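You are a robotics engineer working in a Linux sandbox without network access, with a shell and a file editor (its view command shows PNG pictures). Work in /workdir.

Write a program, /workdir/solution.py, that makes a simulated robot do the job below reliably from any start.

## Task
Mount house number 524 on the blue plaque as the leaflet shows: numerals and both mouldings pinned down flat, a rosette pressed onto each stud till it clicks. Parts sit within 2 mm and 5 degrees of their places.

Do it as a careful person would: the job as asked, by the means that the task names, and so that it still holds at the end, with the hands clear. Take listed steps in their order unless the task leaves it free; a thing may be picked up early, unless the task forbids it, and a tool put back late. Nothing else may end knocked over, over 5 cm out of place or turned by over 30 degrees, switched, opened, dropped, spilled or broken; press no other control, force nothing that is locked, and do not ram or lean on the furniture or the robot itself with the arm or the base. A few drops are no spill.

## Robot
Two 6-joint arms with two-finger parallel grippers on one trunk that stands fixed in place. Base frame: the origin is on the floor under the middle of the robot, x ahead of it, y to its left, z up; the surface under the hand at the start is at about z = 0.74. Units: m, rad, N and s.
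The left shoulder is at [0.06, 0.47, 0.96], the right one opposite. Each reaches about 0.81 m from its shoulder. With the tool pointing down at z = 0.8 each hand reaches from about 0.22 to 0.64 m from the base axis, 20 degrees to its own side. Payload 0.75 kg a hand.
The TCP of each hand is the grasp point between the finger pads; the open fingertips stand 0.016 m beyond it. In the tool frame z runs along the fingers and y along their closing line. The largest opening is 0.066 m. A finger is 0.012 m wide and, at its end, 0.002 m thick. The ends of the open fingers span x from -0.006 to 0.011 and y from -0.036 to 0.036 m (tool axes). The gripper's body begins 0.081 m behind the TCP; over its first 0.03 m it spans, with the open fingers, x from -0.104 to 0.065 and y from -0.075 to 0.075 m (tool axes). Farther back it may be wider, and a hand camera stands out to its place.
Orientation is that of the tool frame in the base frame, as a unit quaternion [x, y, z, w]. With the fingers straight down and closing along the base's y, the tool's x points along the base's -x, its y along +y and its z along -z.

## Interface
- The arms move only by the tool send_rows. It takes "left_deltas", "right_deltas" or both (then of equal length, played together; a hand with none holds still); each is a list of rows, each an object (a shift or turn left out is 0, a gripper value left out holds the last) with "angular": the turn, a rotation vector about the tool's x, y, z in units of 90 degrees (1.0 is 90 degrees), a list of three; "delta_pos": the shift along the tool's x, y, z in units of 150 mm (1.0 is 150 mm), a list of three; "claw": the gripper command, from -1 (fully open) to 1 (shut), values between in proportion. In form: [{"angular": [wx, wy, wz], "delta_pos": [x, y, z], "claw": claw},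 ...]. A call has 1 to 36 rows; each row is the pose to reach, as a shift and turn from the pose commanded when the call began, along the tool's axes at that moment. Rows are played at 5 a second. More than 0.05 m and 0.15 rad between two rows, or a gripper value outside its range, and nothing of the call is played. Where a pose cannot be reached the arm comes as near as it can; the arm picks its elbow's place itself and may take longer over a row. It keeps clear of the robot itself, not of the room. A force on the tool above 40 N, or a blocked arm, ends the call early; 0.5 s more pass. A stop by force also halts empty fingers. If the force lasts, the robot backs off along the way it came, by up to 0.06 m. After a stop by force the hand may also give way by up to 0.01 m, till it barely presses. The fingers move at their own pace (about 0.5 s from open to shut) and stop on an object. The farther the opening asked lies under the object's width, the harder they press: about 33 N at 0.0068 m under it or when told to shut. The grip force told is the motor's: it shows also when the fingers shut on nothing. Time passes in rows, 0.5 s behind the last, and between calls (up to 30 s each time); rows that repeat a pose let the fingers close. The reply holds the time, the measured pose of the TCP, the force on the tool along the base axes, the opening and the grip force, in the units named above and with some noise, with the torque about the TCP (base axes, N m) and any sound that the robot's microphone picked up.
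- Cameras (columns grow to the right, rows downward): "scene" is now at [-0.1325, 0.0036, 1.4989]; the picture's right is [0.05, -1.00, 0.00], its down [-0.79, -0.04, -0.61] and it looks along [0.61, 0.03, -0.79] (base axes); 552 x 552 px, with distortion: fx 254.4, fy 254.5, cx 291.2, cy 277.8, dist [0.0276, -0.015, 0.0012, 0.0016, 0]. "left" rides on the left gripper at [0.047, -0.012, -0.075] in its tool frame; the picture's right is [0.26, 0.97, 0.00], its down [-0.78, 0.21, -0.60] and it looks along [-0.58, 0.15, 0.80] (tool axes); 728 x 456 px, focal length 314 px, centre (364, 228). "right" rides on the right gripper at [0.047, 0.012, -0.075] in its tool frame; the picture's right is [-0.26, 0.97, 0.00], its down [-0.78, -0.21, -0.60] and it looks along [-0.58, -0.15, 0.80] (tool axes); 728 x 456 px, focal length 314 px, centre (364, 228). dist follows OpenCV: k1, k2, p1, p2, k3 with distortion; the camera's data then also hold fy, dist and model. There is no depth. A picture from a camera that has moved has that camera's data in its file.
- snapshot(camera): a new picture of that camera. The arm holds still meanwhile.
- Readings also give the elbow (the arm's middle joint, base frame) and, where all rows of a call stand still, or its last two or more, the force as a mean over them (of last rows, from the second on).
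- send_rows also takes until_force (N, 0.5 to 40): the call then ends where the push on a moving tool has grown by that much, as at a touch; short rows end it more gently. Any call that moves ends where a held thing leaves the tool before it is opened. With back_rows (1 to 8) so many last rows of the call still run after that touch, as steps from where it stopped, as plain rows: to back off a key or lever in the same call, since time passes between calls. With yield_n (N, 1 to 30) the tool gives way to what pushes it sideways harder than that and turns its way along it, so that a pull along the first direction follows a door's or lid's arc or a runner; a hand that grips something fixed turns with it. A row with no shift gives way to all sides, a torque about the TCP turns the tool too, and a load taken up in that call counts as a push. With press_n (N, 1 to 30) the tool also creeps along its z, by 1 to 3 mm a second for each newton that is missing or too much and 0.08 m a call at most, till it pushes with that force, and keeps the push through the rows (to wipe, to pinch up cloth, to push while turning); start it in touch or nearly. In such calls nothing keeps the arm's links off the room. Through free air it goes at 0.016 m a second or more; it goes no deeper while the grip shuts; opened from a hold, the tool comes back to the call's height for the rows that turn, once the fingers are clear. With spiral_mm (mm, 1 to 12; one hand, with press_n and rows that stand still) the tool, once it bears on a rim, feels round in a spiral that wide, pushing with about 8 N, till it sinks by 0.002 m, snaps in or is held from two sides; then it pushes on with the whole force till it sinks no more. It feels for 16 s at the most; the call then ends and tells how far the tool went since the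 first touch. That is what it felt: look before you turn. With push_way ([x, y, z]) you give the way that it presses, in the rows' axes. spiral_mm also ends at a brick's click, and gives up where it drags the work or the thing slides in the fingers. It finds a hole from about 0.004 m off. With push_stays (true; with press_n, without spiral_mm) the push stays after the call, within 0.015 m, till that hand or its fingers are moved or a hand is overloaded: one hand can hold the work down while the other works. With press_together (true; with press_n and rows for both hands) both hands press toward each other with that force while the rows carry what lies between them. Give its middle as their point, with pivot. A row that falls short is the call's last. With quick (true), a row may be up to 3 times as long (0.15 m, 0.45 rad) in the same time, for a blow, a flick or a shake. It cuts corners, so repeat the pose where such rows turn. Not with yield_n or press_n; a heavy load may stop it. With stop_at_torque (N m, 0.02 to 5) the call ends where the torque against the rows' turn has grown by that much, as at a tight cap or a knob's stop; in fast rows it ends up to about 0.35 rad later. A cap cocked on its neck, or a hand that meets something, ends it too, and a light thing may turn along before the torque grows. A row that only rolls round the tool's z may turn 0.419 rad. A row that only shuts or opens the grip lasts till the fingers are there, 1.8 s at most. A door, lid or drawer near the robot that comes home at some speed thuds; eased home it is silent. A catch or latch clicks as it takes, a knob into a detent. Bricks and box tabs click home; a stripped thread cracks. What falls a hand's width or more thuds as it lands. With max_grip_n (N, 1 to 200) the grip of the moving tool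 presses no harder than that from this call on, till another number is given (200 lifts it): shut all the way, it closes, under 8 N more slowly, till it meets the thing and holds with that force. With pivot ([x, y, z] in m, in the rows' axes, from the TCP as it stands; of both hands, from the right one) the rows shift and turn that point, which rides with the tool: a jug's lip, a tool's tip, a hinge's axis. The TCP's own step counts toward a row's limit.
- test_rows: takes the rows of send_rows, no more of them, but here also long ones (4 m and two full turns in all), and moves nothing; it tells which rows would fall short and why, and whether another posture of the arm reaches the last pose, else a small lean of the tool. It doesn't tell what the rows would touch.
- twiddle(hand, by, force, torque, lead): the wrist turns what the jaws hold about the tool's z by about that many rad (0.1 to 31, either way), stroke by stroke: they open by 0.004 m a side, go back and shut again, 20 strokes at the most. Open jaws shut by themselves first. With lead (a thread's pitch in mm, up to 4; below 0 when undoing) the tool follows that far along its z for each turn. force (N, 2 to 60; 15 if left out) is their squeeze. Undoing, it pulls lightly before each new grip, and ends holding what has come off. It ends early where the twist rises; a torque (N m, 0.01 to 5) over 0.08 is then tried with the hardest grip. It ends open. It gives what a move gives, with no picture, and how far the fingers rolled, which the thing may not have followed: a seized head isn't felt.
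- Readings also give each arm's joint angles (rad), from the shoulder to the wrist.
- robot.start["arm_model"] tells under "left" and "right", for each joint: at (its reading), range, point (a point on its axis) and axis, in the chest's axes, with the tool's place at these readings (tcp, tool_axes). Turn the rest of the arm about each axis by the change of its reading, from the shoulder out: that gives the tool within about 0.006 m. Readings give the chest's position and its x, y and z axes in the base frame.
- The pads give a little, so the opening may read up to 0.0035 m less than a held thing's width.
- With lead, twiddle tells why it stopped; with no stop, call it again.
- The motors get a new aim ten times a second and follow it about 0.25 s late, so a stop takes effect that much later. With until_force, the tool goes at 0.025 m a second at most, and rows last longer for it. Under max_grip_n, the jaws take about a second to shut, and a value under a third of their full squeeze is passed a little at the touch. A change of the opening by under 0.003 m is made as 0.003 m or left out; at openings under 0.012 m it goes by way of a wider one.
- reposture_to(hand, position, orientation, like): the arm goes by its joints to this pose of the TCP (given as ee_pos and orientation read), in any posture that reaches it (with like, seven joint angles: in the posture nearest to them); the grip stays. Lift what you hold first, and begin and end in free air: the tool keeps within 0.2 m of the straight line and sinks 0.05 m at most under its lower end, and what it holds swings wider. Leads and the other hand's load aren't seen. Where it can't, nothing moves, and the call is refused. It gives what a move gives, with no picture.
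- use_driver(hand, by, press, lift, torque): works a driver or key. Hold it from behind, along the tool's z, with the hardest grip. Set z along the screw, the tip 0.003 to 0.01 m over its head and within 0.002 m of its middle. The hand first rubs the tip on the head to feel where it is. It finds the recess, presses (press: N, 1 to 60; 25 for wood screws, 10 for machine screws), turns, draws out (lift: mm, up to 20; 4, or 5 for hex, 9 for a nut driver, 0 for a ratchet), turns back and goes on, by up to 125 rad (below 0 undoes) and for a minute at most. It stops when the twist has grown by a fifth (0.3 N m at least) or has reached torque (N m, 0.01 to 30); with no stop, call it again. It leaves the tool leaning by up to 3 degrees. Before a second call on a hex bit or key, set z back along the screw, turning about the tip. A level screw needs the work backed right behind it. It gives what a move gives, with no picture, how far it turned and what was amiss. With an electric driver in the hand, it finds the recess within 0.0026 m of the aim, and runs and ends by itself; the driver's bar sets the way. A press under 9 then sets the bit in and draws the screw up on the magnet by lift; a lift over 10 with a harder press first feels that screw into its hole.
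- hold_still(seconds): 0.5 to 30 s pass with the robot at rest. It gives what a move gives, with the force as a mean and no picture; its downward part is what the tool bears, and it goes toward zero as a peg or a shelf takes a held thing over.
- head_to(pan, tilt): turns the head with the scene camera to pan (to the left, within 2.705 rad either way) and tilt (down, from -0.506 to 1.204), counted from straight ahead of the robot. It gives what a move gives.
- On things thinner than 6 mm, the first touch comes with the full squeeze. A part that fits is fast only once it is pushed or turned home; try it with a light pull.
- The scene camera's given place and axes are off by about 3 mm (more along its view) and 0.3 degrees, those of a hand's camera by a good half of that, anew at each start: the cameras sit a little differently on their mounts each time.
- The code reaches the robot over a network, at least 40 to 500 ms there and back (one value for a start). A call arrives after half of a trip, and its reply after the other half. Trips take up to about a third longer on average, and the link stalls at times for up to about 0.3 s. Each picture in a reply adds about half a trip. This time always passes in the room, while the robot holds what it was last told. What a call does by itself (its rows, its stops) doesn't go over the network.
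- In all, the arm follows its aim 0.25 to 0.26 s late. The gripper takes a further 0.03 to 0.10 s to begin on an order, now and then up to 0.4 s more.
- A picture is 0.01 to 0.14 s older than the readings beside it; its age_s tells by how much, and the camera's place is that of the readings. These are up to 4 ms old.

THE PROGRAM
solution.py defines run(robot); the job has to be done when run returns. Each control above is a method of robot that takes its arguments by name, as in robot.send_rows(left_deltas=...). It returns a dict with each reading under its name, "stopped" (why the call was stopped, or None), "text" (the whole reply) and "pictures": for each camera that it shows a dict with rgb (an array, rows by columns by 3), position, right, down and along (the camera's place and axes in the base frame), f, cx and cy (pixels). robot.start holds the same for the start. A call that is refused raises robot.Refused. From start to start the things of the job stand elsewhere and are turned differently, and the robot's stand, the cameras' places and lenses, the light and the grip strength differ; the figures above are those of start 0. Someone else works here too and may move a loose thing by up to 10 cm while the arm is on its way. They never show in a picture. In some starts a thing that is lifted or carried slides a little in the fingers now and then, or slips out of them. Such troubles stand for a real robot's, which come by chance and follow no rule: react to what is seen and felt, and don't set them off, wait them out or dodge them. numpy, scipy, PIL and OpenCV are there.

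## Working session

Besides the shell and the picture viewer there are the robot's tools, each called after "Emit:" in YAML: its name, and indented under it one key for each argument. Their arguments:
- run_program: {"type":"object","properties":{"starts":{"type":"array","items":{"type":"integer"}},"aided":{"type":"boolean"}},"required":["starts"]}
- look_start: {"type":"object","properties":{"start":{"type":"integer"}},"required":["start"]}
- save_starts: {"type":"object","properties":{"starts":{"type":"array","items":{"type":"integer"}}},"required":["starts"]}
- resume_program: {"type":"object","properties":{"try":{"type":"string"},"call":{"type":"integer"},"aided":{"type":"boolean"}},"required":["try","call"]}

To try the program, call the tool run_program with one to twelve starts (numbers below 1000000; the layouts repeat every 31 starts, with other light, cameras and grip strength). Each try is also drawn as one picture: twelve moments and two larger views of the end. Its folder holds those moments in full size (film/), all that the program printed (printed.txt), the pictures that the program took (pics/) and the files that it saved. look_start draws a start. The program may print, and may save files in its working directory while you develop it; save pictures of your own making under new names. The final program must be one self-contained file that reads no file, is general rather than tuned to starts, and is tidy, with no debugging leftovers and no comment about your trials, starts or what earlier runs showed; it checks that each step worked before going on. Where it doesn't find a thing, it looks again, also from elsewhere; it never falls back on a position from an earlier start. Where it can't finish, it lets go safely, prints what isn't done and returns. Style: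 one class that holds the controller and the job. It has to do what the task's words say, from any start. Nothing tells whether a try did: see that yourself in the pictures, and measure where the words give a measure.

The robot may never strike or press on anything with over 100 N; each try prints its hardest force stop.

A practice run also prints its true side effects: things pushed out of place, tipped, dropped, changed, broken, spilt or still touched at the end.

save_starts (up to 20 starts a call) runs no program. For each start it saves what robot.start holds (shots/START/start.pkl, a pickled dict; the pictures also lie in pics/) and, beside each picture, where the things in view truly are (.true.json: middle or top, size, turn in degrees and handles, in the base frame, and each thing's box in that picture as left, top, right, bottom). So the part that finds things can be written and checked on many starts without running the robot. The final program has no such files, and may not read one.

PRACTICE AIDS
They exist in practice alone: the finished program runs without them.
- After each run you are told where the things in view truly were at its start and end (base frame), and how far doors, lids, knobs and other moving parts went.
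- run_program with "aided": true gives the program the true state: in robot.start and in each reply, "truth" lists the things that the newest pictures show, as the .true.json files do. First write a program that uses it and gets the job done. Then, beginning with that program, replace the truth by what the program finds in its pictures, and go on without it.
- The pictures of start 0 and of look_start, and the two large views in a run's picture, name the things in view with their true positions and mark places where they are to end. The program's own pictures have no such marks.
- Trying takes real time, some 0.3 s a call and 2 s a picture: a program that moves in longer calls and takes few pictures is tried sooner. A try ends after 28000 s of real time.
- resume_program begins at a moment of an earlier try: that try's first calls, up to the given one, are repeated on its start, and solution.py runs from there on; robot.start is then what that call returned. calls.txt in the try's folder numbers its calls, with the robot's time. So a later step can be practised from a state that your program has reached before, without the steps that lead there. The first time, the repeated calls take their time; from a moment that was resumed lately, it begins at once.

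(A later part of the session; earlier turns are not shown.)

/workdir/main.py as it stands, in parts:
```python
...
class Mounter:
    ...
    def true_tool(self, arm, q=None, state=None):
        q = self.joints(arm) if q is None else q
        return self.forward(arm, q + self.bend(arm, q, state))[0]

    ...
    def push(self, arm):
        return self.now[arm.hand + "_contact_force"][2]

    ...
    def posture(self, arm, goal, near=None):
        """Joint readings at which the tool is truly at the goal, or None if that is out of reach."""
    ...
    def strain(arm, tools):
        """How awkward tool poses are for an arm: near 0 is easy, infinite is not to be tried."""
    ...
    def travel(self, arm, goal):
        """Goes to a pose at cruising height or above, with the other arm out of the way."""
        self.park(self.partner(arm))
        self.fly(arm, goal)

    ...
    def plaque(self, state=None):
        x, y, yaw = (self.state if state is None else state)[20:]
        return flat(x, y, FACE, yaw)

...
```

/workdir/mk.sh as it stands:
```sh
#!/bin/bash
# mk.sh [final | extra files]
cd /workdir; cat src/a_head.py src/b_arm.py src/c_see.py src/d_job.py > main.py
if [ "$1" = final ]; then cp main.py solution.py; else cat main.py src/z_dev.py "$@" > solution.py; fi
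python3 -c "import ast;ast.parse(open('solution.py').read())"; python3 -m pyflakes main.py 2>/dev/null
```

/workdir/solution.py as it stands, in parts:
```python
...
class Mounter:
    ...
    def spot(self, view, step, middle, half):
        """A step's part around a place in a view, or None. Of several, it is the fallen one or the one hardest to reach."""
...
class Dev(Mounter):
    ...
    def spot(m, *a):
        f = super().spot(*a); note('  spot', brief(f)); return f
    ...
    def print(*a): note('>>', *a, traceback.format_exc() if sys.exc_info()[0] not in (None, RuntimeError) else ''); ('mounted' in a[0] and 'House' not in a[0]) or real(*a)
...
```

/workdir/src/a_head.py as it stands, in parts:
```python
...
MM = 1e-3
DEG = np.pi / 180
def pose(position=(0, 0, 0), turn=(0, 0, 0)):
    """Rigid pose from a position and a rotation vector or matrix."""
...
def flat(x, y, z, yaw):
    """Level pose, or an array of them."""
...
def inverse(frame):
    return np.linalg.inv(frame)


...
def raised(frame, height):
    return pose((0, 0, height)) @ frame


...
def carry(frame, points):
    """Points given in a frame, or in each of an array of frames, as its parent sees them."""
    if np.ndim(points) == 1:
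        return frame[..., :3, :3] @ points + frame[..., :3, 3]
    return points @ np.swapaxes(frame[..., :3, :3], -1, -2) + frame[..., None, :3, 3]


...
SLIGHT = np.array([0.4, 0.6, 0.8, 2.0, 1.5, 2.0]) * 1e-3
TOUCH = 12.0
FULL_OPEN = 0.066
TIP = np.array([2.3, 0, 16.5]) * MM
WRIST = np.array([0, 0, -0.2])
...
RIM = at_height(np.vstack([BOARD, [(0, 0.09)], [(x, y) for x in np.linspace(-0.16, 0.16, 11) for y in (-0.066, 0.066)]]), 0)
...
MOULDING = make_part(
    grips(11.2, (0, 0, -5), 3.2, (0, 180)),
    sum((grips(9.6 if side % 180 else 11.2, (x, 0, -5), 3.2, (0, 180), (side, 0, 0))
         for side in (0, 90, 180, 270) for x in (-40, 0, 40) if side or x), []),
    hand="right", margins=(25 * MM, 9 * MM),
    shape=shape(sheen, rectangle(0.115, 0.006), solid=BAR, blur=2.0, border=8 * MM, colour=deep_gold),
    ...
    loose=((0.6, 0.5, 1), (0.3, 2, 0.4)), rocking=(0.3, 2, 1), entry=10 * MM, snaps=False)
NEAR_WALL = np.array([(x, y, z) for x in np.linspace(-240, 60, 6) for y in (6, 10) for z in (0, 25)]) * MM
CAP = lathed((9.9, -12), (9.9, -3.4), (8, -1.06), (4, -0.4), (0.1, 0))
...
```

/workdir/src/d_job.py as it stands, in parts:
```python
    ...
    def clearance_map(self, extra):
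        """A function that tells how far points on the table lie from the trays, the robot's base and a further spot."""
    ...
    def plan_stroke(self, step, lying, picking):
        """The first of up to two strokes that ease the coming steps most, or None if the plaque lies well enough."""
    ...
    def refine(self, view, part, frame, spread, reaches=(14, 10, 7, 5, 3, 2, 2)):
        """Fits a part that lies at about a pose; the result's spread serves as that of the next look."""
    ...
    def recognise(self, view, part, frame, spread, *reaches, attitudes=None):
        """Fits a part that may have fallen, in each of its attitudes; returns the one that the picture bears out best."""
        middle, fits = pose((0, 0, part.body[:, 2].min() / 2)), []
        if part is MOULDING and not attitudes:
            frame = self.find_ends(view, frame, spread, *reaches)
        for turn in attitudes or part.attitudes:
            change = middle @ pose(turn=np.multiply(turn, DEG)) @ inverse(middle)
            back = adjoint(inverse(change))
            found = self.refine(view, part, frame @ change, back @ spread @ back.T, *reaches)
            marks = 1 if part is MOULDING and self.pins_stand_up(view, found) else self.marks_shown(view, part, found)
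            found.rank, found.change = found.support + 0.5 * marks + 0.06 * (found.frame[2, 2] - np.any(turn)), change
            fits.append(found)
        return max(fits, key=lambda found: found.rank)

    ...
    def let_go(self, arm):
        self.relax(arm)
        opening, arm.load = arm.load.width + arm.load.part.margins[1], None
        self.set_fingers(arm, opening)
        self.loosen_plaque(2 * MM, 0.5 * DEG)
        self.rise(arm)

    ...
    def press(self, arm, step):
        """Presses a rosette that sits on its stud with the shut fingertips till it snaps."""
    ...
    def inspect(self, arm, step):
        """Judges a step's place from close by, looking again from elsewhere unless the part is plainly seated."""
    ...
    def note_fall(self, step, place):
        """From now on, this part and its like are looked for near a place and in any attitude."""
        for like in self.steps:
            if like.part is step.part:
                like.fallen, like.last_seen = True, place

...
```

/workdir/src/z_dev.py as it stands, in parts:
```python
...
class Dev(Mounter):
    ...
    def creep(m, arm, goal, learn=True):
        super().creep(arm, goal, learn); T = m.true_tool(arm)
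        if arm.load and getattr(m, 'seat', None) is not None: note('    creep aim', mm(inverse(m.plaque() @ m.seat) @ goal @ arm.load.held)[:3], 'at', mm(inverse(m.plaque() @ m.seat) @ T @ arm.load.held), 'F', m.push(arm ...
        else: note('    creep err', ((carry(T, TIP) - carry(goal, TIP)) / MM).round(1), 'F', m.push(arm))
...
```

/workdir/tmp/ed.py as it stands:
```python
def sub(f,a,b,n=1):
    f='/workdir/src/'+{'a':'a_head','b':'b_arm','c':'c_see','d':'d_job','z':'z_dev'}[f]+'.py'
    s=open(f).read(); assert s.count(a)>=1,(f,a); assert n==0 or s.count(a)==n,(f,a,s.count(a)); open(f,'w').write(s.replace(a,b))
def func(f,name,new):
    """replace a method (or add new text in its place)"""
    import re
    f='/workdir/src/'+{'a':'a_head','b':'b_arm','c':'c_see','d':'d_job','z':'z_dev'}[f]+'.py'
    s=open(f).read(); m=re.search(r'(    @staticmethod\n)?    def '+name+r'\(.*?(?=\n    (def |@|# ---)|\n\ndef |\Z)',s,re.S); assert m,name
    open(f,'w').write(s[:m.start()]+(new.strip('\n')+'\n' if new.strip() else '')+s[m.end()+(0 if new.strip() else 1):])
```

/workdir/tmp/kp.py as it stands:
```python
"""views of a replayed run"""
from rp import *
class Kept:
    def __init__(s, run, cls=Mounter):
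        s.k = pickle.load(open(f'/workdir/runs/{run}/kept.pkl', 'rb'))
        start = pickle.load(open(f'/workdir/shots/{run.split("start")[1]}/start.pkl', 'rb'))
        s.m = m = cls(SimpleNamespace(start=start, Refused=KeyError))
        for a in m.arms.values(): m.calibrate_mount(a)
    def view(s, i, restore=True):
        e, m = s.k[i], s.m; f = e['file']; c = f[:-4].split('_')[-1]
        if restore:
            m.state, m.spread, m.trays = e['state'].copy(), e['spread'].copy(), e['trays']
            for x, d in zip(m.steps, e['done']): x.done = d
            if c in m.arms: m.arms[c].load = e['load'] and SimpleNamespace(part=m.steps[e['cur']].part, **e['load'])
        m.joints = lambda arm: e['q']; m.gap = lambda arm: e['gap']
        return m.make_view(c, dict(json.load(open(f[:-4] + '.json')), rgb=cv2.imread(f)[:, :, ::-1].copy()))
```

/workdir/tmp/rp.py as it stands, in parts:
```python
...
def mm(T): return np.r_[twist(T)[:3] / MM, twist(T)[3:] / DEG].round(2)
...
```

```bash
cd /workdir; sed -n 400,800p src/d_job.py
```

```text
    def centre(self, view, found):
        """Fits a held moulding anew: midway between the pads, and without its near wall, which mirrors what is round it."""
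        mount, taken = view.arm.mount, view.arm.load.taken
        centred = pose((0, -carry(taken, np.array([0, 0, -THICK / 2]))[1], 0)) @ taken
        view = self.without(view, (inverse(mount), NEAR_WALL * (1, np.sign(mount[1, 3]), 1)))
        spread = doubt((0.6, 0.05, 2), MOULDING.loose[1], inverse(centred) @ pose(TIP))
        return self.fit([(view, MOULDING.shape, np.eye(4))], inverse(mount) @ centred, spread, (5, 3, 2), start=found.seen)

    # ------------------------------------------------------------------ turning a fallen part up, from hand to hand

    @staticmethod
    def crowding(part, holding, held_width):
        """For each grip on a part, a cost that grows as its hand nears the one that holds the part; infinite if they touch."""
        def balls(tool, opening):
            fingers = [(FINGER_BALLS + (0, opening / 2, 0, 0)) * (1, side, 1, 1) for side in (1, -1)]
            middles, radii = np.hsplit(np.vstack([*fingers, PALM_BALLS]), [3])
            return carry(tool, middles), radii

        theirs, their_radii = balls(holding, held_width + 5 * MM)
        others = [balls(grip, width + part.margins[1]) for grip, width in zip(part.grips, part.widths)]
        room = np.array([(np.linalg.norm(ours[:, None] - theirs, axis=2) - radii - their_radii.T).min()
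                         for ours, radii in others])
        return np.where(part.from_above & (room > 0), np.exp(1 - room / (5 * MM)), np.inf)

    def plan_handover(self, giver, step):
        """The pose in which a held part is best offered to the other hand, and the number of that hand's grip on it."""
        part, holding = step.part, inverse(giver.load.held)
        cost = self.placing_strain(step, self.plaque()[None], part.grips)[0].min(1) + 1.5 * ~part.usual
        cost += self.crowding(part, holding, giver.load.width)
        numbers = np.flatnonzero(np.isfinite(cost))
        turns = np.array([pose(turn=turn) for turn in Rotation.random(3000, random_state=step.setbacks).as_matrix()])
        offers = np.vstack([pose((x, y, z)) @ turns for x in (0.34, 0.42) for y in (-0.06, 0, 0.06) for z in (0.89, 0.96)])
        body = carry(offers, part.body[[part.body[:, 0].argmin(), part.body[:, 0].argmax()]])
        clear = np.all(body[..., ::2] > (0.28, CRUISE + 0.03), (1, 2))
        giving = np.where(clear, self.strain_aloft(giver, offers @ holding), np.inf)
        keep = np.argsort(giving)[:2500]
        tools = offers[keep, None] @ part.grips[numbers]
        total = giving[keep, None] + cost[numbers] + self.strain_aloft(step.arm, tools)
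        for best in np.argsort(total, axis=None)[:min(np.isfinite(total).sum(), 200)]:
            offer, number = offers[keep[best // len(numbers)]], numbers[best % len(numbers)]
            if all(self.posture(arm, offer @ tool @ pose((0, 0, -back))) is not None
                   for arm, tool in ((giver, holding), (step.arm, part.grips[number])) for back in (-0.02, STAND_OFF + 0.01)):
                return offer, number
        raise RuntimeError("the hands cannot meet round the part")

    def free_spot(self, arm, part):
        """A pose in which an arm can lay the part that it holds on the bare table."""
        grid = np.meshgrid(np.arange(0.3, 0.6, 0.03), np.arange(-0.6, 0.6, 0.03), part.rest - 4 * MM, np.arange(0, 360, 30) * DEG)
        spots = flat(*(axis.ravel() for axis in grid))
        room = self.clearance_map(carry(self.plaque(), RIM)[:, :2])(carry(spots, part.body)).min(1)
        return spots[np.argmin(self.strain(arm, spots @ inverse(arm.load.held)) + 100 * np.maximum(0.04 - room, 0))]

    def hand_over(self, giver, step):
        """Passes a part to the other hand, which takes it by its face and so can set it in."""
        part, taker = step.part, step.arm
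        for _ in range(3):
            stroke = self.plan_stroke(step, giver.load.origin, np.zeros(part.from_above.sum()))
            if stroke is None:
                break
            self.drag(*stroke)
        offer, choice = self.plan_handover(giver, step)
        grip = part.grips[choice]
        for arm in (giver, taker):
            self.park(arm)
        giver.aloft = True
        self.glide(giver, offer @ inverse(giver.load.held))
        self.check_load(self.look(giver.hand))
        frame, spread, seen = self.true_tool(giver) @ giver.load.held, doubt(6, 1.5), False
        taker.aloft = True
        self.glide(taker, frame @ grip @ pose((0, 0, -STAND_OFF)))
        for back in (0.04, 0.022, 0):
            view = self.look(taker.hand)
            starts = [frame] + [pose(shift) @ frame for shift in np.r_[np.eye(3), -np.eye(3)] * 6 * MM if not seen]
            found = max((self.refine(view, part, start, spread) for start in starts), key=lambda found: found.support)
            if found.support > 0.5:
                frame, spread, seen = found.frame, found.spread, True
            if not (seen or back):
                raise RuntimeError("the offered part cannot be made out")
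            self.glide(taker, frame @ grip @ pose((0, 0, -back)), 0.008, ease=True, opening=part.widths[choice] + part.margins[1])
        self.take_hold(taker, part, frame, choice)
        taker.load.origin = self.free_spot(taker, part)
        opening, giver.load = giver.load.width + 10 * MM, None
        self.set_fingers(giver, opening)
        self.park(giver)
        self.check_load(self.look(taker.hand))

    # ------------------------------------------------------------------ setting a part in

    def holding_at(self, arm, seat, height, offset=(0, 0), yaw=0.0):
        """The tool's pose that has its load so high above a seat on the plaque."""
        return self.plaque() @ seat @ flat(*offset, height, yaw) @ inverse(arm.load.held)

    def pin_heights(self, seat, part, frame):
        """How far the pins of a part at a pose stand above where they are when it is seated."""
        return (carry(inverse(self.plaque() @ seat) @ frame, part.pins) - part.pins)[:, 2]

    def load_height(self, arm, seat):
        return self.pin_heights(seat, arm.load.part, self.true_tool(arm) @ arm.load.held)

    def watch(self, arm, seat=None):
        """Measures the load in the fingers and the plaque under it; tells whether the plaque was seen."""
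        view = self.look(arm.hand)
        self.check_load(view)
        seen = self.sight_plaque(view)
        if seen and seat is not None and arm.load.part is MOULDING and self.load_height(arm, seat).mean() > 6.5 * MM:
            self.measure_standing(view)
        return seen

    def lower(self, arm, seat, offset, *aims):
        """Lowers the load to one height over its seat after the other, till it stands on something; returns its height."""
        for aim in aims:
            self.creep(arm, self.holding_at(arm, seat, aim, offset), learn=False)
            height = self.load_height(arm, seat).mean()
            if height > aim + 3 * MM:
                break
        return height

    def wiggle(self, arm, seat, offset, height):
        """Turns and shifts a part that stands on its pins to and fro under a light push, so that they find their holes."""
        pins = arm.load.part.pins
        line = (pins[1] - pins[0])[:2]
        phases = np.linspace(0, 1, 25)[1:]
        self.move(arm, *[self.holding_at(arm, seat, height, offset + 2 * MM * np.sin(2 * np.pi * phase) * unit(line),
                                         5 * MM / np.linalg.norm(line) * np.sin(6 * np.pi * phase)) for phase in phases], force=5)

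    def measure_standing(self, view):
        """Only one end of a held moulding shows. Standing on both pins it is level, which tells how far it has slid."""
        load = view.arm.load
        frame = self.true_tool(view.arm, view.q) @ load.held
        level = raised(frame @ pose(turn=(0, frame[2, 0], 0)), FACE - load.part.pins[0, 2] - frame[2, 3])
        spread = doubt((8, 0.5, 0.2), (0.3, 0.05, 0.4))
        found = self.refine(view, MOULDING, self.find_ends(view, level, spread), spread)
        if found.support > 0.6 and found.sides[:2].max() >= 2:
            load.taken = load.held = view.arm.mount @ found.seen

    def slip_on(self, arm, seat, offset):
        """Lowers a rosette over its stud; tells whether it went on or stayed standing on the stud's head."""
        for aim in (4 * MM, 1.5 * MM):
            self.creep(arm, self.holding_at(arm, seat, aim, offset), learn=False)
            place = (inverse(self.plaque() @ seat) @ self.true_tool(arm) @ arm.load.held)[:3, 3]
            if place[2] < 3.5 * MM:
                break
            if place[2] > 5 * MM and np.linalg.norm(place[:2] - offset) > 1.9 * MM:
                return False
        self.follow(arm, [self.joints(arm)], force=5)
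        return self.load_height(arm, seat).max() < 4.3 * MM

    def pin_in(self, arm, seat, offset):
        """Lowers a part's pins into their holes, feeling round if it stands on them; tells whether they went in."""
        height = self.lower(arm, seat, offset, 8.5 * MM, 4 * MM, -2 * MM)
        if height > 2.5 * MM:
            self.wiggle(arm, seat, offset, height)
            self.lower(arm, seat, offset, 4 * MM, -2 * MM)
        self.loosen_plaque(1.5 * MM, 0.4 * DEG)
        self.watch(arm, seat)
        return self.load_height(arm, seat).max() < 4.5 * MM

    def engage(self, arm, seat):
        """Brings the load from above its seat into it, with a new aim for each attempt."""
        part = arm.load.part
        for offset in FEELERS:
            self.move(arm, self.holding_at(arm, seat, part.entry + 0.016), stride=0.004, ease=True, learn=True)
            self.creep(arm, self.holding_at(arm, seat, part.entry + 5 * MM, offset))
            self.watch(arm)
            if (self.slip_on(arm, seat, offset) or self.snapped) if part.snaps else self.pin_in(arm, seat, offset):
                return
            self.move(arm, raised(self.true_tool(arm), 0.02), stride=0.004, ease=True)
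            self.loosen_plaque(1.5 * MM, 0.4 * DEG)
            self.watch(arm)
        raise RuntimeError("the part did not find its place")

    def place(self, arm, step):
        """Carries the load to its place, sets it in and lets go."""
        for attempt in range(3):
            strain = self.placing_strain(step, self.plaque()[None], inverse(arm.load.held)[None])[0, 0]
            seat = step.seat @ flat(0, 0, 0, step.part.turns[strain.argmin()])
            if self.posture(arm, self.holding_at(arm, seat, 0)) is None:
                self.put_down(arm, step)
                raise RuntimeError("its place is out of reach")
            self.travel(arm, self.holding_at(arm, seat, 0.048))
            before = self.plaque()
            if self.watch(arm) or attempt == 2:
                break
            self.find_plaque(arm)
            if np.linalg.norm((self.plaque() - before)[:2, 3]) < 4 * MM:
                self.travel(arm, self.holding_at(arm, seat, 0.048))
                break
        step.delivered, step.last_seen = True, carry(self.plaque(), step.seat[:3, 3])
        self.engage(arm, seat)
        self.let_go(arm)

    def let_go(self, arm):
        self.relax(arm)
        opening, arm.load = arm.load.width + arm.load.part.margins[1], None
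        self.set_fingers(arm, opening)
        self.loosen_plaque(2 * MM, 0.5 * DEG)
        self.rise(arm)

    def put_down(self, arm, step):
        """Sets the load back where it was taken."""
        goal = arm.load.origin @ inverse(arm.load.held)
        self.travel(arm, raised(goal, 0.028))
        self.creep(arm, raised(goal, 0.014))
        self.creep(arm, raised(goal, 0.002), learn=False)
        self.note_fall(step, arm.load.origin[:3, 3])
        self.let_go(arm)

    def press(self, arm, step):
        """Presses a rosette that sits on its stud with the shut fingertips till it snaps."""
        def at(height):
            return self.poking(arm, carry(self.plaque(), step.seat[:3, 3]) + (0, 0, height))

        self.travel(arm, at(0.045))
        self.sight_plaque(self.look(arm.hand))
        self.set_fingers(arm, 0)
        self.move(arm, at(0.014), stride=0.004, ease=True, learn=True)
        self.creep(arm, at(2 * MM), learn=False)
        for force in (11, 14, 17):
            if not self.snapped:
                self.follow(arm, [self.joints(arm)], force=force)
        self.relax(arm)
        self.loosen_plaque(2 * MM, 0.5 * DEG)
        self.rise(arm)

    def judge(self, view, step):
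        """A step's part at its place in a view (None if it does not show there), and whether it is seated."""
        part, seat = step.part, self.plaque() @ step.seat
        fit = self.recognise if step.fallen and part is MOULDING else self.refine
        found = fit(view, part, seat, doubt((0.7, 0.7, 3), part.rocking))
        if found.support < 0.65 or found.count < 30:
            return None, False
        spots = part.pins * (1, 1, 0)
        misses = carry(inverse(seat) @ found.frame, spots) - spots
        return found, np.all(np.abs(misses) < np.array([2.0, 2.0, 2.0 if part.snaps else 3.0]) * MM)

    def inspect(self, arm, step):
        """Judges a step's place from close by, looking again from elsewhere unless the part is plainly seated."""
        found = None
        for height in (0.07, 0.1, 0.085):
            points = carry(self.plaque() @ step.seat, step.part.body[::2])
            around = carry(self.plaque(), np.vstack([RINGS, RIM]))
            worth = np.r_[np.full(len(points), 3 / len(points)), np.full(len(around), 1 / len(around))]
            yaws = heading(self.true_tool(arm) @ FINGERS_DOWN) + np.array([-30, 0, 30]) * DEG * (1 + 2 * (height > 0.07))
            self.travel(arm, self.vantage(arm, np.vstack([points, around]), worth, height, yaws))
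            view = self.look(arm.hand)
            if not self.sight_plaque(self.without(view, (inverse(view.camera) @ self.plaque() @ step.seat, step.part.body))):
                self.find_plaque(arm)
                continue
            view.camera = self.true_tool(arm, view.q) @ arm.mount
            found, seated = self.judge(view, step)
            if seated or (found and height > 0.07):
                return found, seated
        return found, False

    # ------------------------------------------------------------------ the job

    def fetch(self, step):
        """Finds a step's part, draws the plaque within reach if need be, and takes the part; returns the arm that has it."""
        found, step.found, step.delivered, self.snapped = step.found, None, False, False
        for leeway in (0.02, 0.03, 0.05, 0.08):
            found = found or self.locate(step)
            if found.support > 0.9:
                step.last_seen = found.frame[:3, 3]
            for _ in range(5):
                taker, picking = self.choose_arms(step, self.levelled(found.frame))
                stroke = self.plan_stroke(step, self.levelled(found.frame), picking)
                if stroke is None:
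                    break
                riding = inverse(self.plaque()) @ found.frame if self.is_on_plaque(found.frame) else None
                self.drag(*stroke)
                found.frame = found.frame if riding is None else self.plaque() @ riding
            for arm in (step.arm, taker):
                self.calibrate(arm)
            found = self.pick(taker, step, found, leeway)
            if taker.load:
                return taker
        raise RuntimeError("the part does not lie still")

    def note_fall(self, step, place):
        """From now on, this part and its like are looked for near a place and in any attitude."""
        for like in self.steps:
            if like.part is step.part:
                like.fallen, like.last_seen = True, place

    def recover(self, step):
        """After a failed check: frees and lifts the hands, and lays down a part that has failed to go in again and again."""
        busy = [arm for arm in self.arms.values() if arm.load or not arm.parked]
        for arm in busy:
            if arm.load and self.gap(arm) < arm.load.width / 2:
                arm.load = None
                self.note_fall(step, self.true_tool(arm)[:3, 3])
            elif step.part.snaps and self.snapped:
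                arm.load = None
            self.relax(arm)
            if not arm.load and self.gap(arm) < FULL_OPEN - 0.005:
                self.set_fingers(arm, self.gap(arm) + 0.012)
        self.loosen_plaque(3 * MM, 1 * DEG)
        for arm in sorted(busy, key=lambda arm: arm.load is not None):
            self.rise(arm)
            if arm.load:
                arm.load.setbacks += 1
                if arm.load.setbacks >= 2:
                    self.put_down(arm, step)

    def mount(self, step):
        """Does one step of the leaflet and checks it. After trouble it begins anew, unless the part is at its place by then."""
        troubled = False
        for step.setbacks in range(12):
            try:
                if troubled:
                    self.recover(step)
                holder = next((arm for arm in self.arms.values() if arm.load), None)
                if holder or not (troubled and step.delivered and self.inspect(step.arm, step)[0]):
                    holder = holder or self.fetch(step)
                    step.arm = holder if holder.load.from_above else self.partner(holder)
                    if step.arm is not holder:
                        self.hand_over(holder, step)
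                    self.place(step.arm, step)
                if step.part.snaps and not self.snapped:
                    self.press(step.arm, step)
                step.found, seated = self.inspect(step.arm, step)
                if seated or (step.part.snaps and self.snapped and step.found):
                    step.done = True
                    print(f"{step.name}: mounted")
                    return
                print(f"{step.name}: not seated; trying again")
                step.fallen |= step.found is None
                troubled = False
            except self.troubles as trouble:
                print(f"{step.name}: {trouble}; trying again")
                troubled = True
        raise RuntimeError(f"the {step.name} could not be mounted")

    def next_step(self):
        """The leaflet's next step, or None. Of like parts, whose order is free, it is the one farthest from the arm."""
        waiting = [step for step in self.steps if not step.done]
        return max((step for step in waiting if step.part is waiting[0].part), default=None,
                   key=lambda step: self.distance(step.arm, self.plaque() @ step.seat))

    def review(self):
        """Looks the finished plaque over, and marks as not done what has come loose since it was mounted."""
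        arm = self.steps[-1].arm
        view = self.view_plaque(arm, self.plaque(), 0.12)
        seen = self.sight_plaque(view)
        for step in [step for step in self.steps if not (seen and self.judge(view, step)[1])]:
            step.found, seated = self.inspect(arm, step)
            step.done = seated or bool(step.part.snaps and step.found)
            if step.done and not seated:
                self.snapped = False
                self.press(step.arm, step)

    def finish(self, step):
        """Lays down what is still held and takes both hands away."""
        for arm in self.arms.values():
            try:
                self.recover(step)
                if arm.load:
                    self.put_down(arm, step)
                self.park(arm)
            except self.troubles as trouble:
                print(f"The {arm.hand} hand could not be cleared: {trouble}")

    def work(self):
        step = self.steps[0]
        try:
            for arm in self.arms.values():
                self.calibrate_mount(arm)
            self.calibrate(self.arms["left"], self.survey())
            for _ in range(3):
                while self.next_step():
                    step = self.next_step()
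                    self.mount(step)
                self.review()
                if not self.next_step():
                    break
        except self.troubles as trouble:
            print(f"Stopped: {trouble}")
        self.finish(step)
        missing = [step.name for step in self.steps if not step.done]
        print("Not done: " + ", ".join(missing) if missing else "House number 524 is mounted.")


def run(robot):
    Mounter(robot).work()
```

```bash
cd /workdir; cp -r src src_048pre; cat tmp/ed.py; cat src/z_dev.py; grep -n "origin" src/*.py exp[LM].py; sed -n 1,60p tmp/t36.py
```

```text
def sub(f,a,b,n=1):
    f='/workdir/src/'+{'a':'a_head','b':'b_arm','c':'c_see','d':'d_job','z':'z_dev'}[f]+'.py'
    s=open(f).read(); assert s.count(a)>=1,(f,a); assert n==0 or s.count(a)==n,(f,a,s.count(a)); open(f,'w').write(s.replace(a,b))
def func(f,name,new):
    """replace a method (or add new text in its place)"""
    import re
    f='/workdir/src/'+{'a':'a_head','b':'b_arm','c':'c_see','d':'d_job','z':'z_dev'}[f]+'.py'
    s=open(f).read(); m=re.search(r'(    @staticmethod\n)?    def '+name+r'\(.*?(?=\n    (def |@|# ---)|\n\ndef |\Z)',s,re.S); assert m,name
    open(f,'w').write(s[:m.start()]+(new.strip('\n')+'\n' if new.strip() else '')+s[m.end()+(0 if new.strip() else 1):])

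# ---- development harness
import pickle, traceback, sys, time
np.set_printoptions(suppress=True, linewidth=220, legacy='1.25')
class Proxy:
    def __init__(s, robot):
        s.r = robot; s.start = robot.start; s.Refused = robot.Refused; s.log = [('start', {}, s.strip(robot.start), None)]; s.m = None; s.truth = robot.start.get('truth')
    def strip(s, r):
        r = dict(r)
        if r.get('pictures'): r['pictures'] = {c: {k: v for k, v in p.items() if k != 'rgb'} for c, p in r['pictures'].items()}
        return r
    def __getattr__(s, name):
        def call(**kw):
            m = s.m
            st = m and dict(state=m.state.copy(), spread=m.spread.copy(), done=[x.done for x in m.steps], trays=dict(m.trays), step=getattr(m, 'cur', None),
                            arms={h: dict(command=a.command.copy(), play=a.play.copy(), bias=a.bias.copy(), load=a.load and {k: v for k, v in vars(a.load).items() if k != 'part'}) for h, a in m.arms.items()})
            r = getattr(s.r, name)(**kw)
            if r.get('truth'): s.truth = r['truth']
            s.log.append((name, kw, s.strip(r), st))
            ex = [l for l in r.get('text', '').split('\n') if l.startswith(('heard', 'stopped'))]
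            if ex: note('!!', ex)
            return r
        return call
LOG = []; P = None
def note(*a): LOG.append(f'{len(P.log) - 1:4d} ' + ' '.join(str(x) for x in a))
def mm(T): return np.r_[twist(T)[:3] / MM, twist(T)[3:] / DEG].round(1)
def brief(f): return f and f'sup {f.support:.2f} n {f.count} sides {f.sides} {mm(f.frame)}'
class Dev(Mounter):
    def mount(m, step):
        m.cur = [x is step for x in m.steps].index(True); note('=====', step.name, 't', m.now['t']); return super().mount(step)
    def survey(m):
        f = super().survey(); note('survey', mm(f)[[0, 1, 5]], {h: mm(t)[[0, 1, 5]] for h, t in m.trays.items()}); return f
    def measure_plaque(m, v):
        f = super().measure_plaque(v); note('  plaque', v.arm.hand[0], f and f'rings {(f.evidence - f.count) // 20} sup {f.support:.2f} n {f.count} d {mm(inverse(f.guess) @ f.seen)} at {mm(f.frame)[[0, 1, 5]]}'); return f
    def spot(m, *a):
        f = super().spot(*a); note('  spot', brief(f)); return f
    def refine(m, view, part, frame, spread, *a):
        f = super().refine(view, part, frame, spread, *a)
        if sys._getframe(1).f_code.co_name in ('pick', 'judge', 'hand_over'): note('  refine', sys._getframe(1).f_code.co_name, brief(f), 'd', mm(inverse(frame) @ f.frame))
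        if sys._getframe(2).f_code.co_name == 'hand_over': note('  offered', f'{f.support:.2f}', f.count, 'd', mm(inverse(m.true_tool(m.partner(view.arm)) @ m.partner(view.arm).load.held) @ f.frame))
        m.lastfit = f; m.fits = getattr(m, "fits", [])[-40:] + [f]; return f
    def recognise(m, *a, **k):
        m.fits = []; f = super().recognise(*a, **k)
        if sys._getframe(1).f_code.co_name != 'spot': note('  recognise', brief(f), 'tilt', round(np.arccos(f.frame[2, 2]) / DEG), [(round(np.arccos(x.frame[2, 2]) / DEG), round(x.support, 2), round(x.rank, 2)) for x in m.fits if hasattr(x, 'rank')])
        return f
    def drag(m, arm, stud, shift):
        note('drag', arm.hand, stud[:2], shift[:2].round(3), 'expect', mm(m.dragged(m.plaque()[None], stud[None], shift[None])[0])[[0, 1, 5]]); super().drag(arm, stud, shift)
    def choose_grip(m, arm, step, lying):
        i = super().choose_grip(arm, step, lying); g = step.part.grips[i]; note('grip', arm.hand, i, 'placer', step.arm.hand, 'lean', round(np.arccos(-g[2, 2]) / DEG), 'tilt', round(np.arccos(lying[2, 2]) / DEG), 'strain', m.strain(arm, lying @ g).round(2), m.placing_strain(step, m.plaque()[None], g[None]).min().round(2)); return i
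    def take_hold(m, arm, part, frame, i):
        m.g = part.grips[i]; note('  hold', arm.hand, 'err', mm(pose(-TIP) @ inverse(frame @ m.g) @ m.true_tool(arm) @ pose(TIP)))
        try: super().take_hold(arm, part, frame, i)
        finally: note('  gap', m.gap(arm), 'F', m.now[arm.hand + '_contact_force'])
    def plan_handover(m, giver, step):
        o, i = super().plan_handover(giver, step); note('handover', giver.hand, 'offer', mm(o), 'grip', i, 'q', m.posture(giver, o @ inverse(giver.load.held)).round(2), m.posture(step.arm, o @ step.part.grips[i]).round(2)); return o, i
    def glide(m, arm, goal, *a, **k):
        super().glide(arm, goal, *a, **k); note('    glide', arm.hand[0], 'err', mm(pose(-TIP) @ inverse(goal) @ m.true_tool(arm) @ pose(TIP)), 'F', m.now[arm.hand + '_contact_force'])
    def check_load(m, v):
        m.fits = []; super().check_load(v); l = v.arm.load; f = None if l.unseen else m.lastc if l.part is MOULDING else next((f for f in m.fits if np.allclose(v.arm.mount @ f.seen, l.held)), None); note('  load', f and f'sup {f.support:.2f} {f.sides}', mm(pose(-TIP) @ l.held @ m.g @ pose(TIP)), 'gap', m.gap(v.arm))
    def centre(m, *a):
        m.lastc = super().centre(*a); return m.lastc
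    def creep(m, arm, goal, learn=True):
        super().creep(arm, goal, learn); T = m.true_tool(arm)
        if arm.load and getattr(m, 'seat', None) is not None: note('    creep aim', mm(inverse(m.plaque() @ m.seat) @ goal @ arm.load.held)[:3], 'at', mm(inverse(m.plaque() @ m.seat) @ T @ arm.load.held), 'F', m.push(arm))
        else: note('    creep err', ((carry(T, TIP) - carry(goal, TIP)) / MM).round(1), 'F', m.push(arm))
    def engage(m, arm, seat):
        m.seat = seat
        try: super().engage(arm, seat)
        finally: m.seat = None
    def wiggle(m, arm, seat, *a):
        super().wiggle(arm, seat, *a); note('    wiggle at', mm(inverse(m.plaque() @ seat) @ m.true_tool(arm) @ arm.load.held), 'F', m.push(arm))
    def press(m, *a):
        note('press'); super().press(*a)
    def follow(m, arm, path, **k):
        super().follow(arm, path, **k)
        if k.get('force', 0) and len(path) == 1: note('    bear', k['force'], 'F', m.now[arm.hand + '_contact_force'], 'at', mm(inverse(m.plaque() @ m.steps[m.cur].seat) @ m.true_tool(arm) @ (arm.load.held if arm.load else pose(TIP)))[:3])
    def measure_standing(m, v):
        super().measure_standing(v); note('  standing', f'sup {m.lastfit.support:.2f} {m.lastfit.sides}', mm(pose(-TIP) @ v.arm.load.held @ m.g @ pose(TIP)))
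    def review(m): note('===== review t', m.now['t']); super().review()
    def sink_to(m, arm, goal):
        e = lambda: ((carry(m.true_tool(arm), TIP) - carry(goal, TIP)) / MM).round(1); a = e(); super().sink_to(arm, goal); note('    sink', a, e())
    def get_in_step(m, arm): note('in step', arm.hand, arm.in_step); super().get_in_step(arm)
    def put_down(m, *a): note('put down'); super().put_down(*a)
    def recover(m, step): note('recover'); super().recover(step)
def run(robot):
    global P, print
    P = Proxy(robot); m = globals().get('Ex', Dev)(P); P.m = m; real = print
    def print(*a): note('>>', *a, traceback.format_exc() if sys.exc_info()[0] not in (None, RuntimeError) else ''); ('mounted' in a[0] and 'House' not in a[0]) or real(*a)
    try: m.work()
    except Exception: real(traceback.format_exc()); note(traceback.format_exc())
    open('notes.txt', 'w').write('\n'.join(LOG) + '\n'); pickle.dump(P.log, open('log.pkl', 'wb'))
src/a_head.py:213:# The parts. Each has its origin in the middle of its top. Their sides mirror what is round them, so a part may
src/b_arm.py:165:            origin, rows = inverse(self.forward(arm, arm.command)[0]), []
src/b_arm.py:167:                step = twist(origin @ self.forward(arm, q)[0])
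src/d_job.py:357:        load.origin, load.held, load.taken = load.origin @ found.change, load.held @ found.change, load.held @ found.change
src/d_job.py:370:                                   origin=frame, unseen=0, setbacks=0)
src/d_job.py:456:            stroke = self.plan_stroke(step, giver.load.origin, np.zeros(part.from_above.sum()))
src/d_job.py:480:        taker.load.origin = self.free_spot(taker, part)
src/d_job.py:600:        goal = arm.load.origin @ inverse(arm.load.held)
src/d_job.py:604:        self.note_fall(step, arm.load.origin[:3, 3])
from t33 import *
if __name__ == '__main__':
    summary(Mounter, 'src')
    print(play(Mounter, kept_hold('045_start88', 127, 199)).round(1)[:10]); print(play(Mounter, kept_hold('045_start84', 192, 204)).round(1))
    for h in H:
        if len(h['views']) > 14 or h['run'] in ('036_start25',) : print(h['run']); print(play(Mounter, h).round(1)[:13])
```

```bash
cd /workdir/tmp; cat > e48.py <<'EOF'
from ed import *
func('d','find_ends','''
    def find_ends(self, view, frame, spread, *reaches, any_depth=False):
        """The pose of a moulding, slid along itself to where its ends show best. Its known length can tell its depth."""
        def best(*ends):
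            return max(fits, key=lambda found: found.support + 0.025 * np.minimum(found.sides[list(ends)], 5).sum()).frame

        fits = [self.refine(view, MOULDING, frame @ pose((x * MM, 0, 0)), spread, *reaches) for x in (0, -13, 13, -26, 26)]
        if any_depth:
            eye, ends = view.camera[:3, 3], np.array([carry(best(end), BAR_ENDS[end]) for end in (0, 1)])
            middle = eye + (ends.mean(0) - eye) * np.ptp(BAR_ENDS) / np.linalg.norm(ends[1] - ends[0])
            fits.append(self.refine(view, MOULDING, pose(middle, best(0, 1)[:3, :3]), spread, *reaches))
        return best(0, 1)
''')
sub('d','frame = self.find_ends(view, frame, spread, *reaches)','frame = self.find_ends(view, frame, spread, *reaches, any_depth=True)')
sub('a','NEAR_WALL =','BAR_ENDS = np.array([(115, 0, 0), (-115, 0, 0)]) * MM\nNEAR_WALL =')
sub('a','TOUCH = 12.0\n','TOUCH = 12.0\nFIRM = 35.0\n')
sub('d','''        for force in (11, 14, 17):
            if not self.snapped:
''','''        for force in range(11, 27, 3):
            if not self.snapped and self.push(arm) < FIRM:
''')
sub('d','''                if step.part.snaps and not self.snapped:
                    self.press(step.arm, step)
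                step.found, seated = self.inspect(step.arm, step)
                if seated or (step.part.snaps and self.snapped and step.found):
                    step.done = True
''','''                if self.secure(step):
                    step.done = True
''')
sub('d','''    def mount(self, step):
''','''    def secure(self, step):
        """Tells whether a part that was set in is seated. A rosette is first pressed till it clicks, or three times over."""
        for _ in range(3):
            if step.part.snaps and not self.snapped:
                self.press(step.arm, step)
            step.found, seated = self.inspect(step.arm, step)
            if not (step.part.snaps and step.found):
                break
            if self.snapped:
                return True
        return seated

    def mount(self, step):
''')
sub('d','load.origin, load.held, load.taken = load.origin @ found.change, load.held @ found.change, load.held @ found.change','load.held = load.taken = load.held @ found.change')
sub('d','origin=frame, unseen=0','berth=self.true_tool(arm), unseen=0')
sub('d','self.plan_stroke(step, giver.load.origin, ','self.plan_stroke(step, giver.load.berth @ giver.load.held, ')
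sub('d','taker.load.origin = self.free_spot(taker, part)','taker.load.berth = self.free_spot(taker, flat(0, 0, part.rest - 4 * MM, 0) @ inverse(taker.load.held))')
func('d','free_spot','''
    def free_spot(self, arm, tool):
        """A tool pose that lays the load down, shifted and turned to where the table is bare and the arm at ease."""
        grid = np.meshgrid(np.arange(0.3, 0.6, 0.03), np.arange(-0.6, 0.6, 0.03), 0, np.arange(0, 360, 30) * DEG)
        tools = flat(*(axis.ravel() for axis in grid)) @ flat(*-tool[:2, 3], 0, 0) @ tool
        room = self.clearance_map(carry(self.plaque(), RIM)[:, :2])(carry(tools @ arm.load.held, arm.load.part.body)).min(1)
        return tools[np.argmin(self.strain(arm, tools) + 100 * np.maximum(0.04 - room, 0))]
''')
func('d','put_down','''
    def put_down(self, arm, step):
        """Sets the load back where it was taken or, if the hand cannot get there, on the bare table."""
        goal = arm.load.berth
        if any(self.posture(arm, raised(goal, height)) is None for height in (0, 0.03, 0.06)):
            goal = self.free_spot(arm, goal)
        self.travel(arm, raised(goal, 0.028))
        self.creep(arm, raised(goal, 0.014))
        self.creep(arm, raised(goal, 0.002), learn=False)
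        self.note_fall(step, (goal @ arm.load.held)[:3, 3])
        self.let_go(arm)
''')
sub('d','''        """Lays down what is still held and takes both hands away."""
        for arm in self.arms.values():''','''        """Lays down what is still held and takes both hands away, with a second round for what fails in the first."""
        for arm in 2 * list(self.arms.values()):''')
EOF
python3 e48.py; cd ..; ./mk.sh; awk 'length>130{print FILENAME": "FNR}' src/[a-d]*.py; cd tmp; sed -n 1,60p t38.py
```

```text
from rp import *
from kp import Kept
import multiprocessing as mp
F = [f for f in pickle.load(open('fallen.pkl', 'rb')) if f[3]]
by = {}
for n, s, i, t in F: by.setdefault((n, s), []).append((i, t))
by = {k: v[:6] for k, v in by.items()}
class Deep(Mounter):
    def find_ends(self, view, frame, spread, *reaches):
        def best(*ends):
            return max(fits, key=lambda found: found.support + 0.025 * np.minimum(found.sides[list(ends)], 5).sum()).frame
        fits = [self.refine(view, MOULDING, frame @ pose((x * MM, 0, 0)), spread, *reaches) for x in (0, -13, 13, -26, 26)]
        eye, ends = view.camera[:3, 3], np.array([carry(best(end), np.array([x, 0, 0])) for end, x in enumerate((0.115, -0.115))])
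        middle = eye + (ends.mean(0) - eye) * 0.23 / np.linalg.norm(ends[1] - ends[0])
        fits.append(self.refine(view, MOULDING, pose(middle, best(0, 1)[:3, :3]), spread, *reaches))
        return best(0, 1)
def one(key):
    R = Run(*key); res = []
    for i, t in by[key]:
        row = []
        for cls in (Mounter, Deep):
            m = R.mounter(cls); v = R.view(m, i); step = m.steps[R.log[i][3]['step']]; step.fallen = True
            t0 = time.time(); f = m.spot(v, step, carry(v.camera, np.array([0, -0.03, 0.28])), 0.28)
            if not f: row.append(None); continue
            c = carry(f.frame, np.array([0, 0, -.01])); d = min((c - x['centre'] for x in t), key=np.linalg.norm)
            row.append((int(abs(d @ f.frame[:3, 0]) / MM), int(d[2] / MM), int(np.arccos(f.frame[2, 2]) / DEG), round(f.support, 2), f.sides[:2].tolist(), round(time.time() - t0, 1)))
        if not all(row) or row[0][:5] != row[1][:5]: res.append(f'{key} {i} {row[0]} | {row[1]}')
    return res
if __name__ == '__main__':
    for cls in (Mounter, Deep):
        K = Kept('045_start84', cls); m = K.m
        for i in (182, 185):
            v = K.view(i); step = m.steps[3]; step.fallen = True; f = m.spot(v, step, np.array([.6, -.37, .76]), .16); print(i, mm(f.frame), f.support, f.sides)
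    with mp.Pool(2) as p:
        for r in p.map(one, list(by)): r and print('\n'.join(r))
```

```bash
cd /workdir/tmp; cat > t40.py <<'EOF'
from rp import *
from kp import Kept
K = Kept('045_start84', Mounter); m = K.m
for i in (182, 185):
    v = K.view(i); step = m.steps[3]; step.fallen = True; f = m.spot(v, step, np.array([.6, -.37, .76]), .16); print(i, mm(f.frame), f.support, f.sides)
EOF
python3 t40.py; cd ..; ./mk.sh; md5sum solution.py
```

```text
182 [ 605.83 -371.42  761.47    3.74    2.31   -0.38] 0.9262536873156342 [  9   1 157 149]
185 [ 593.24 -367.08  772.3    -0.23    0.16    0.35] 0.9584569732937686 [  8  10 156 153]
8550ab808a386f8335d35b831902fe89  solution.py
```

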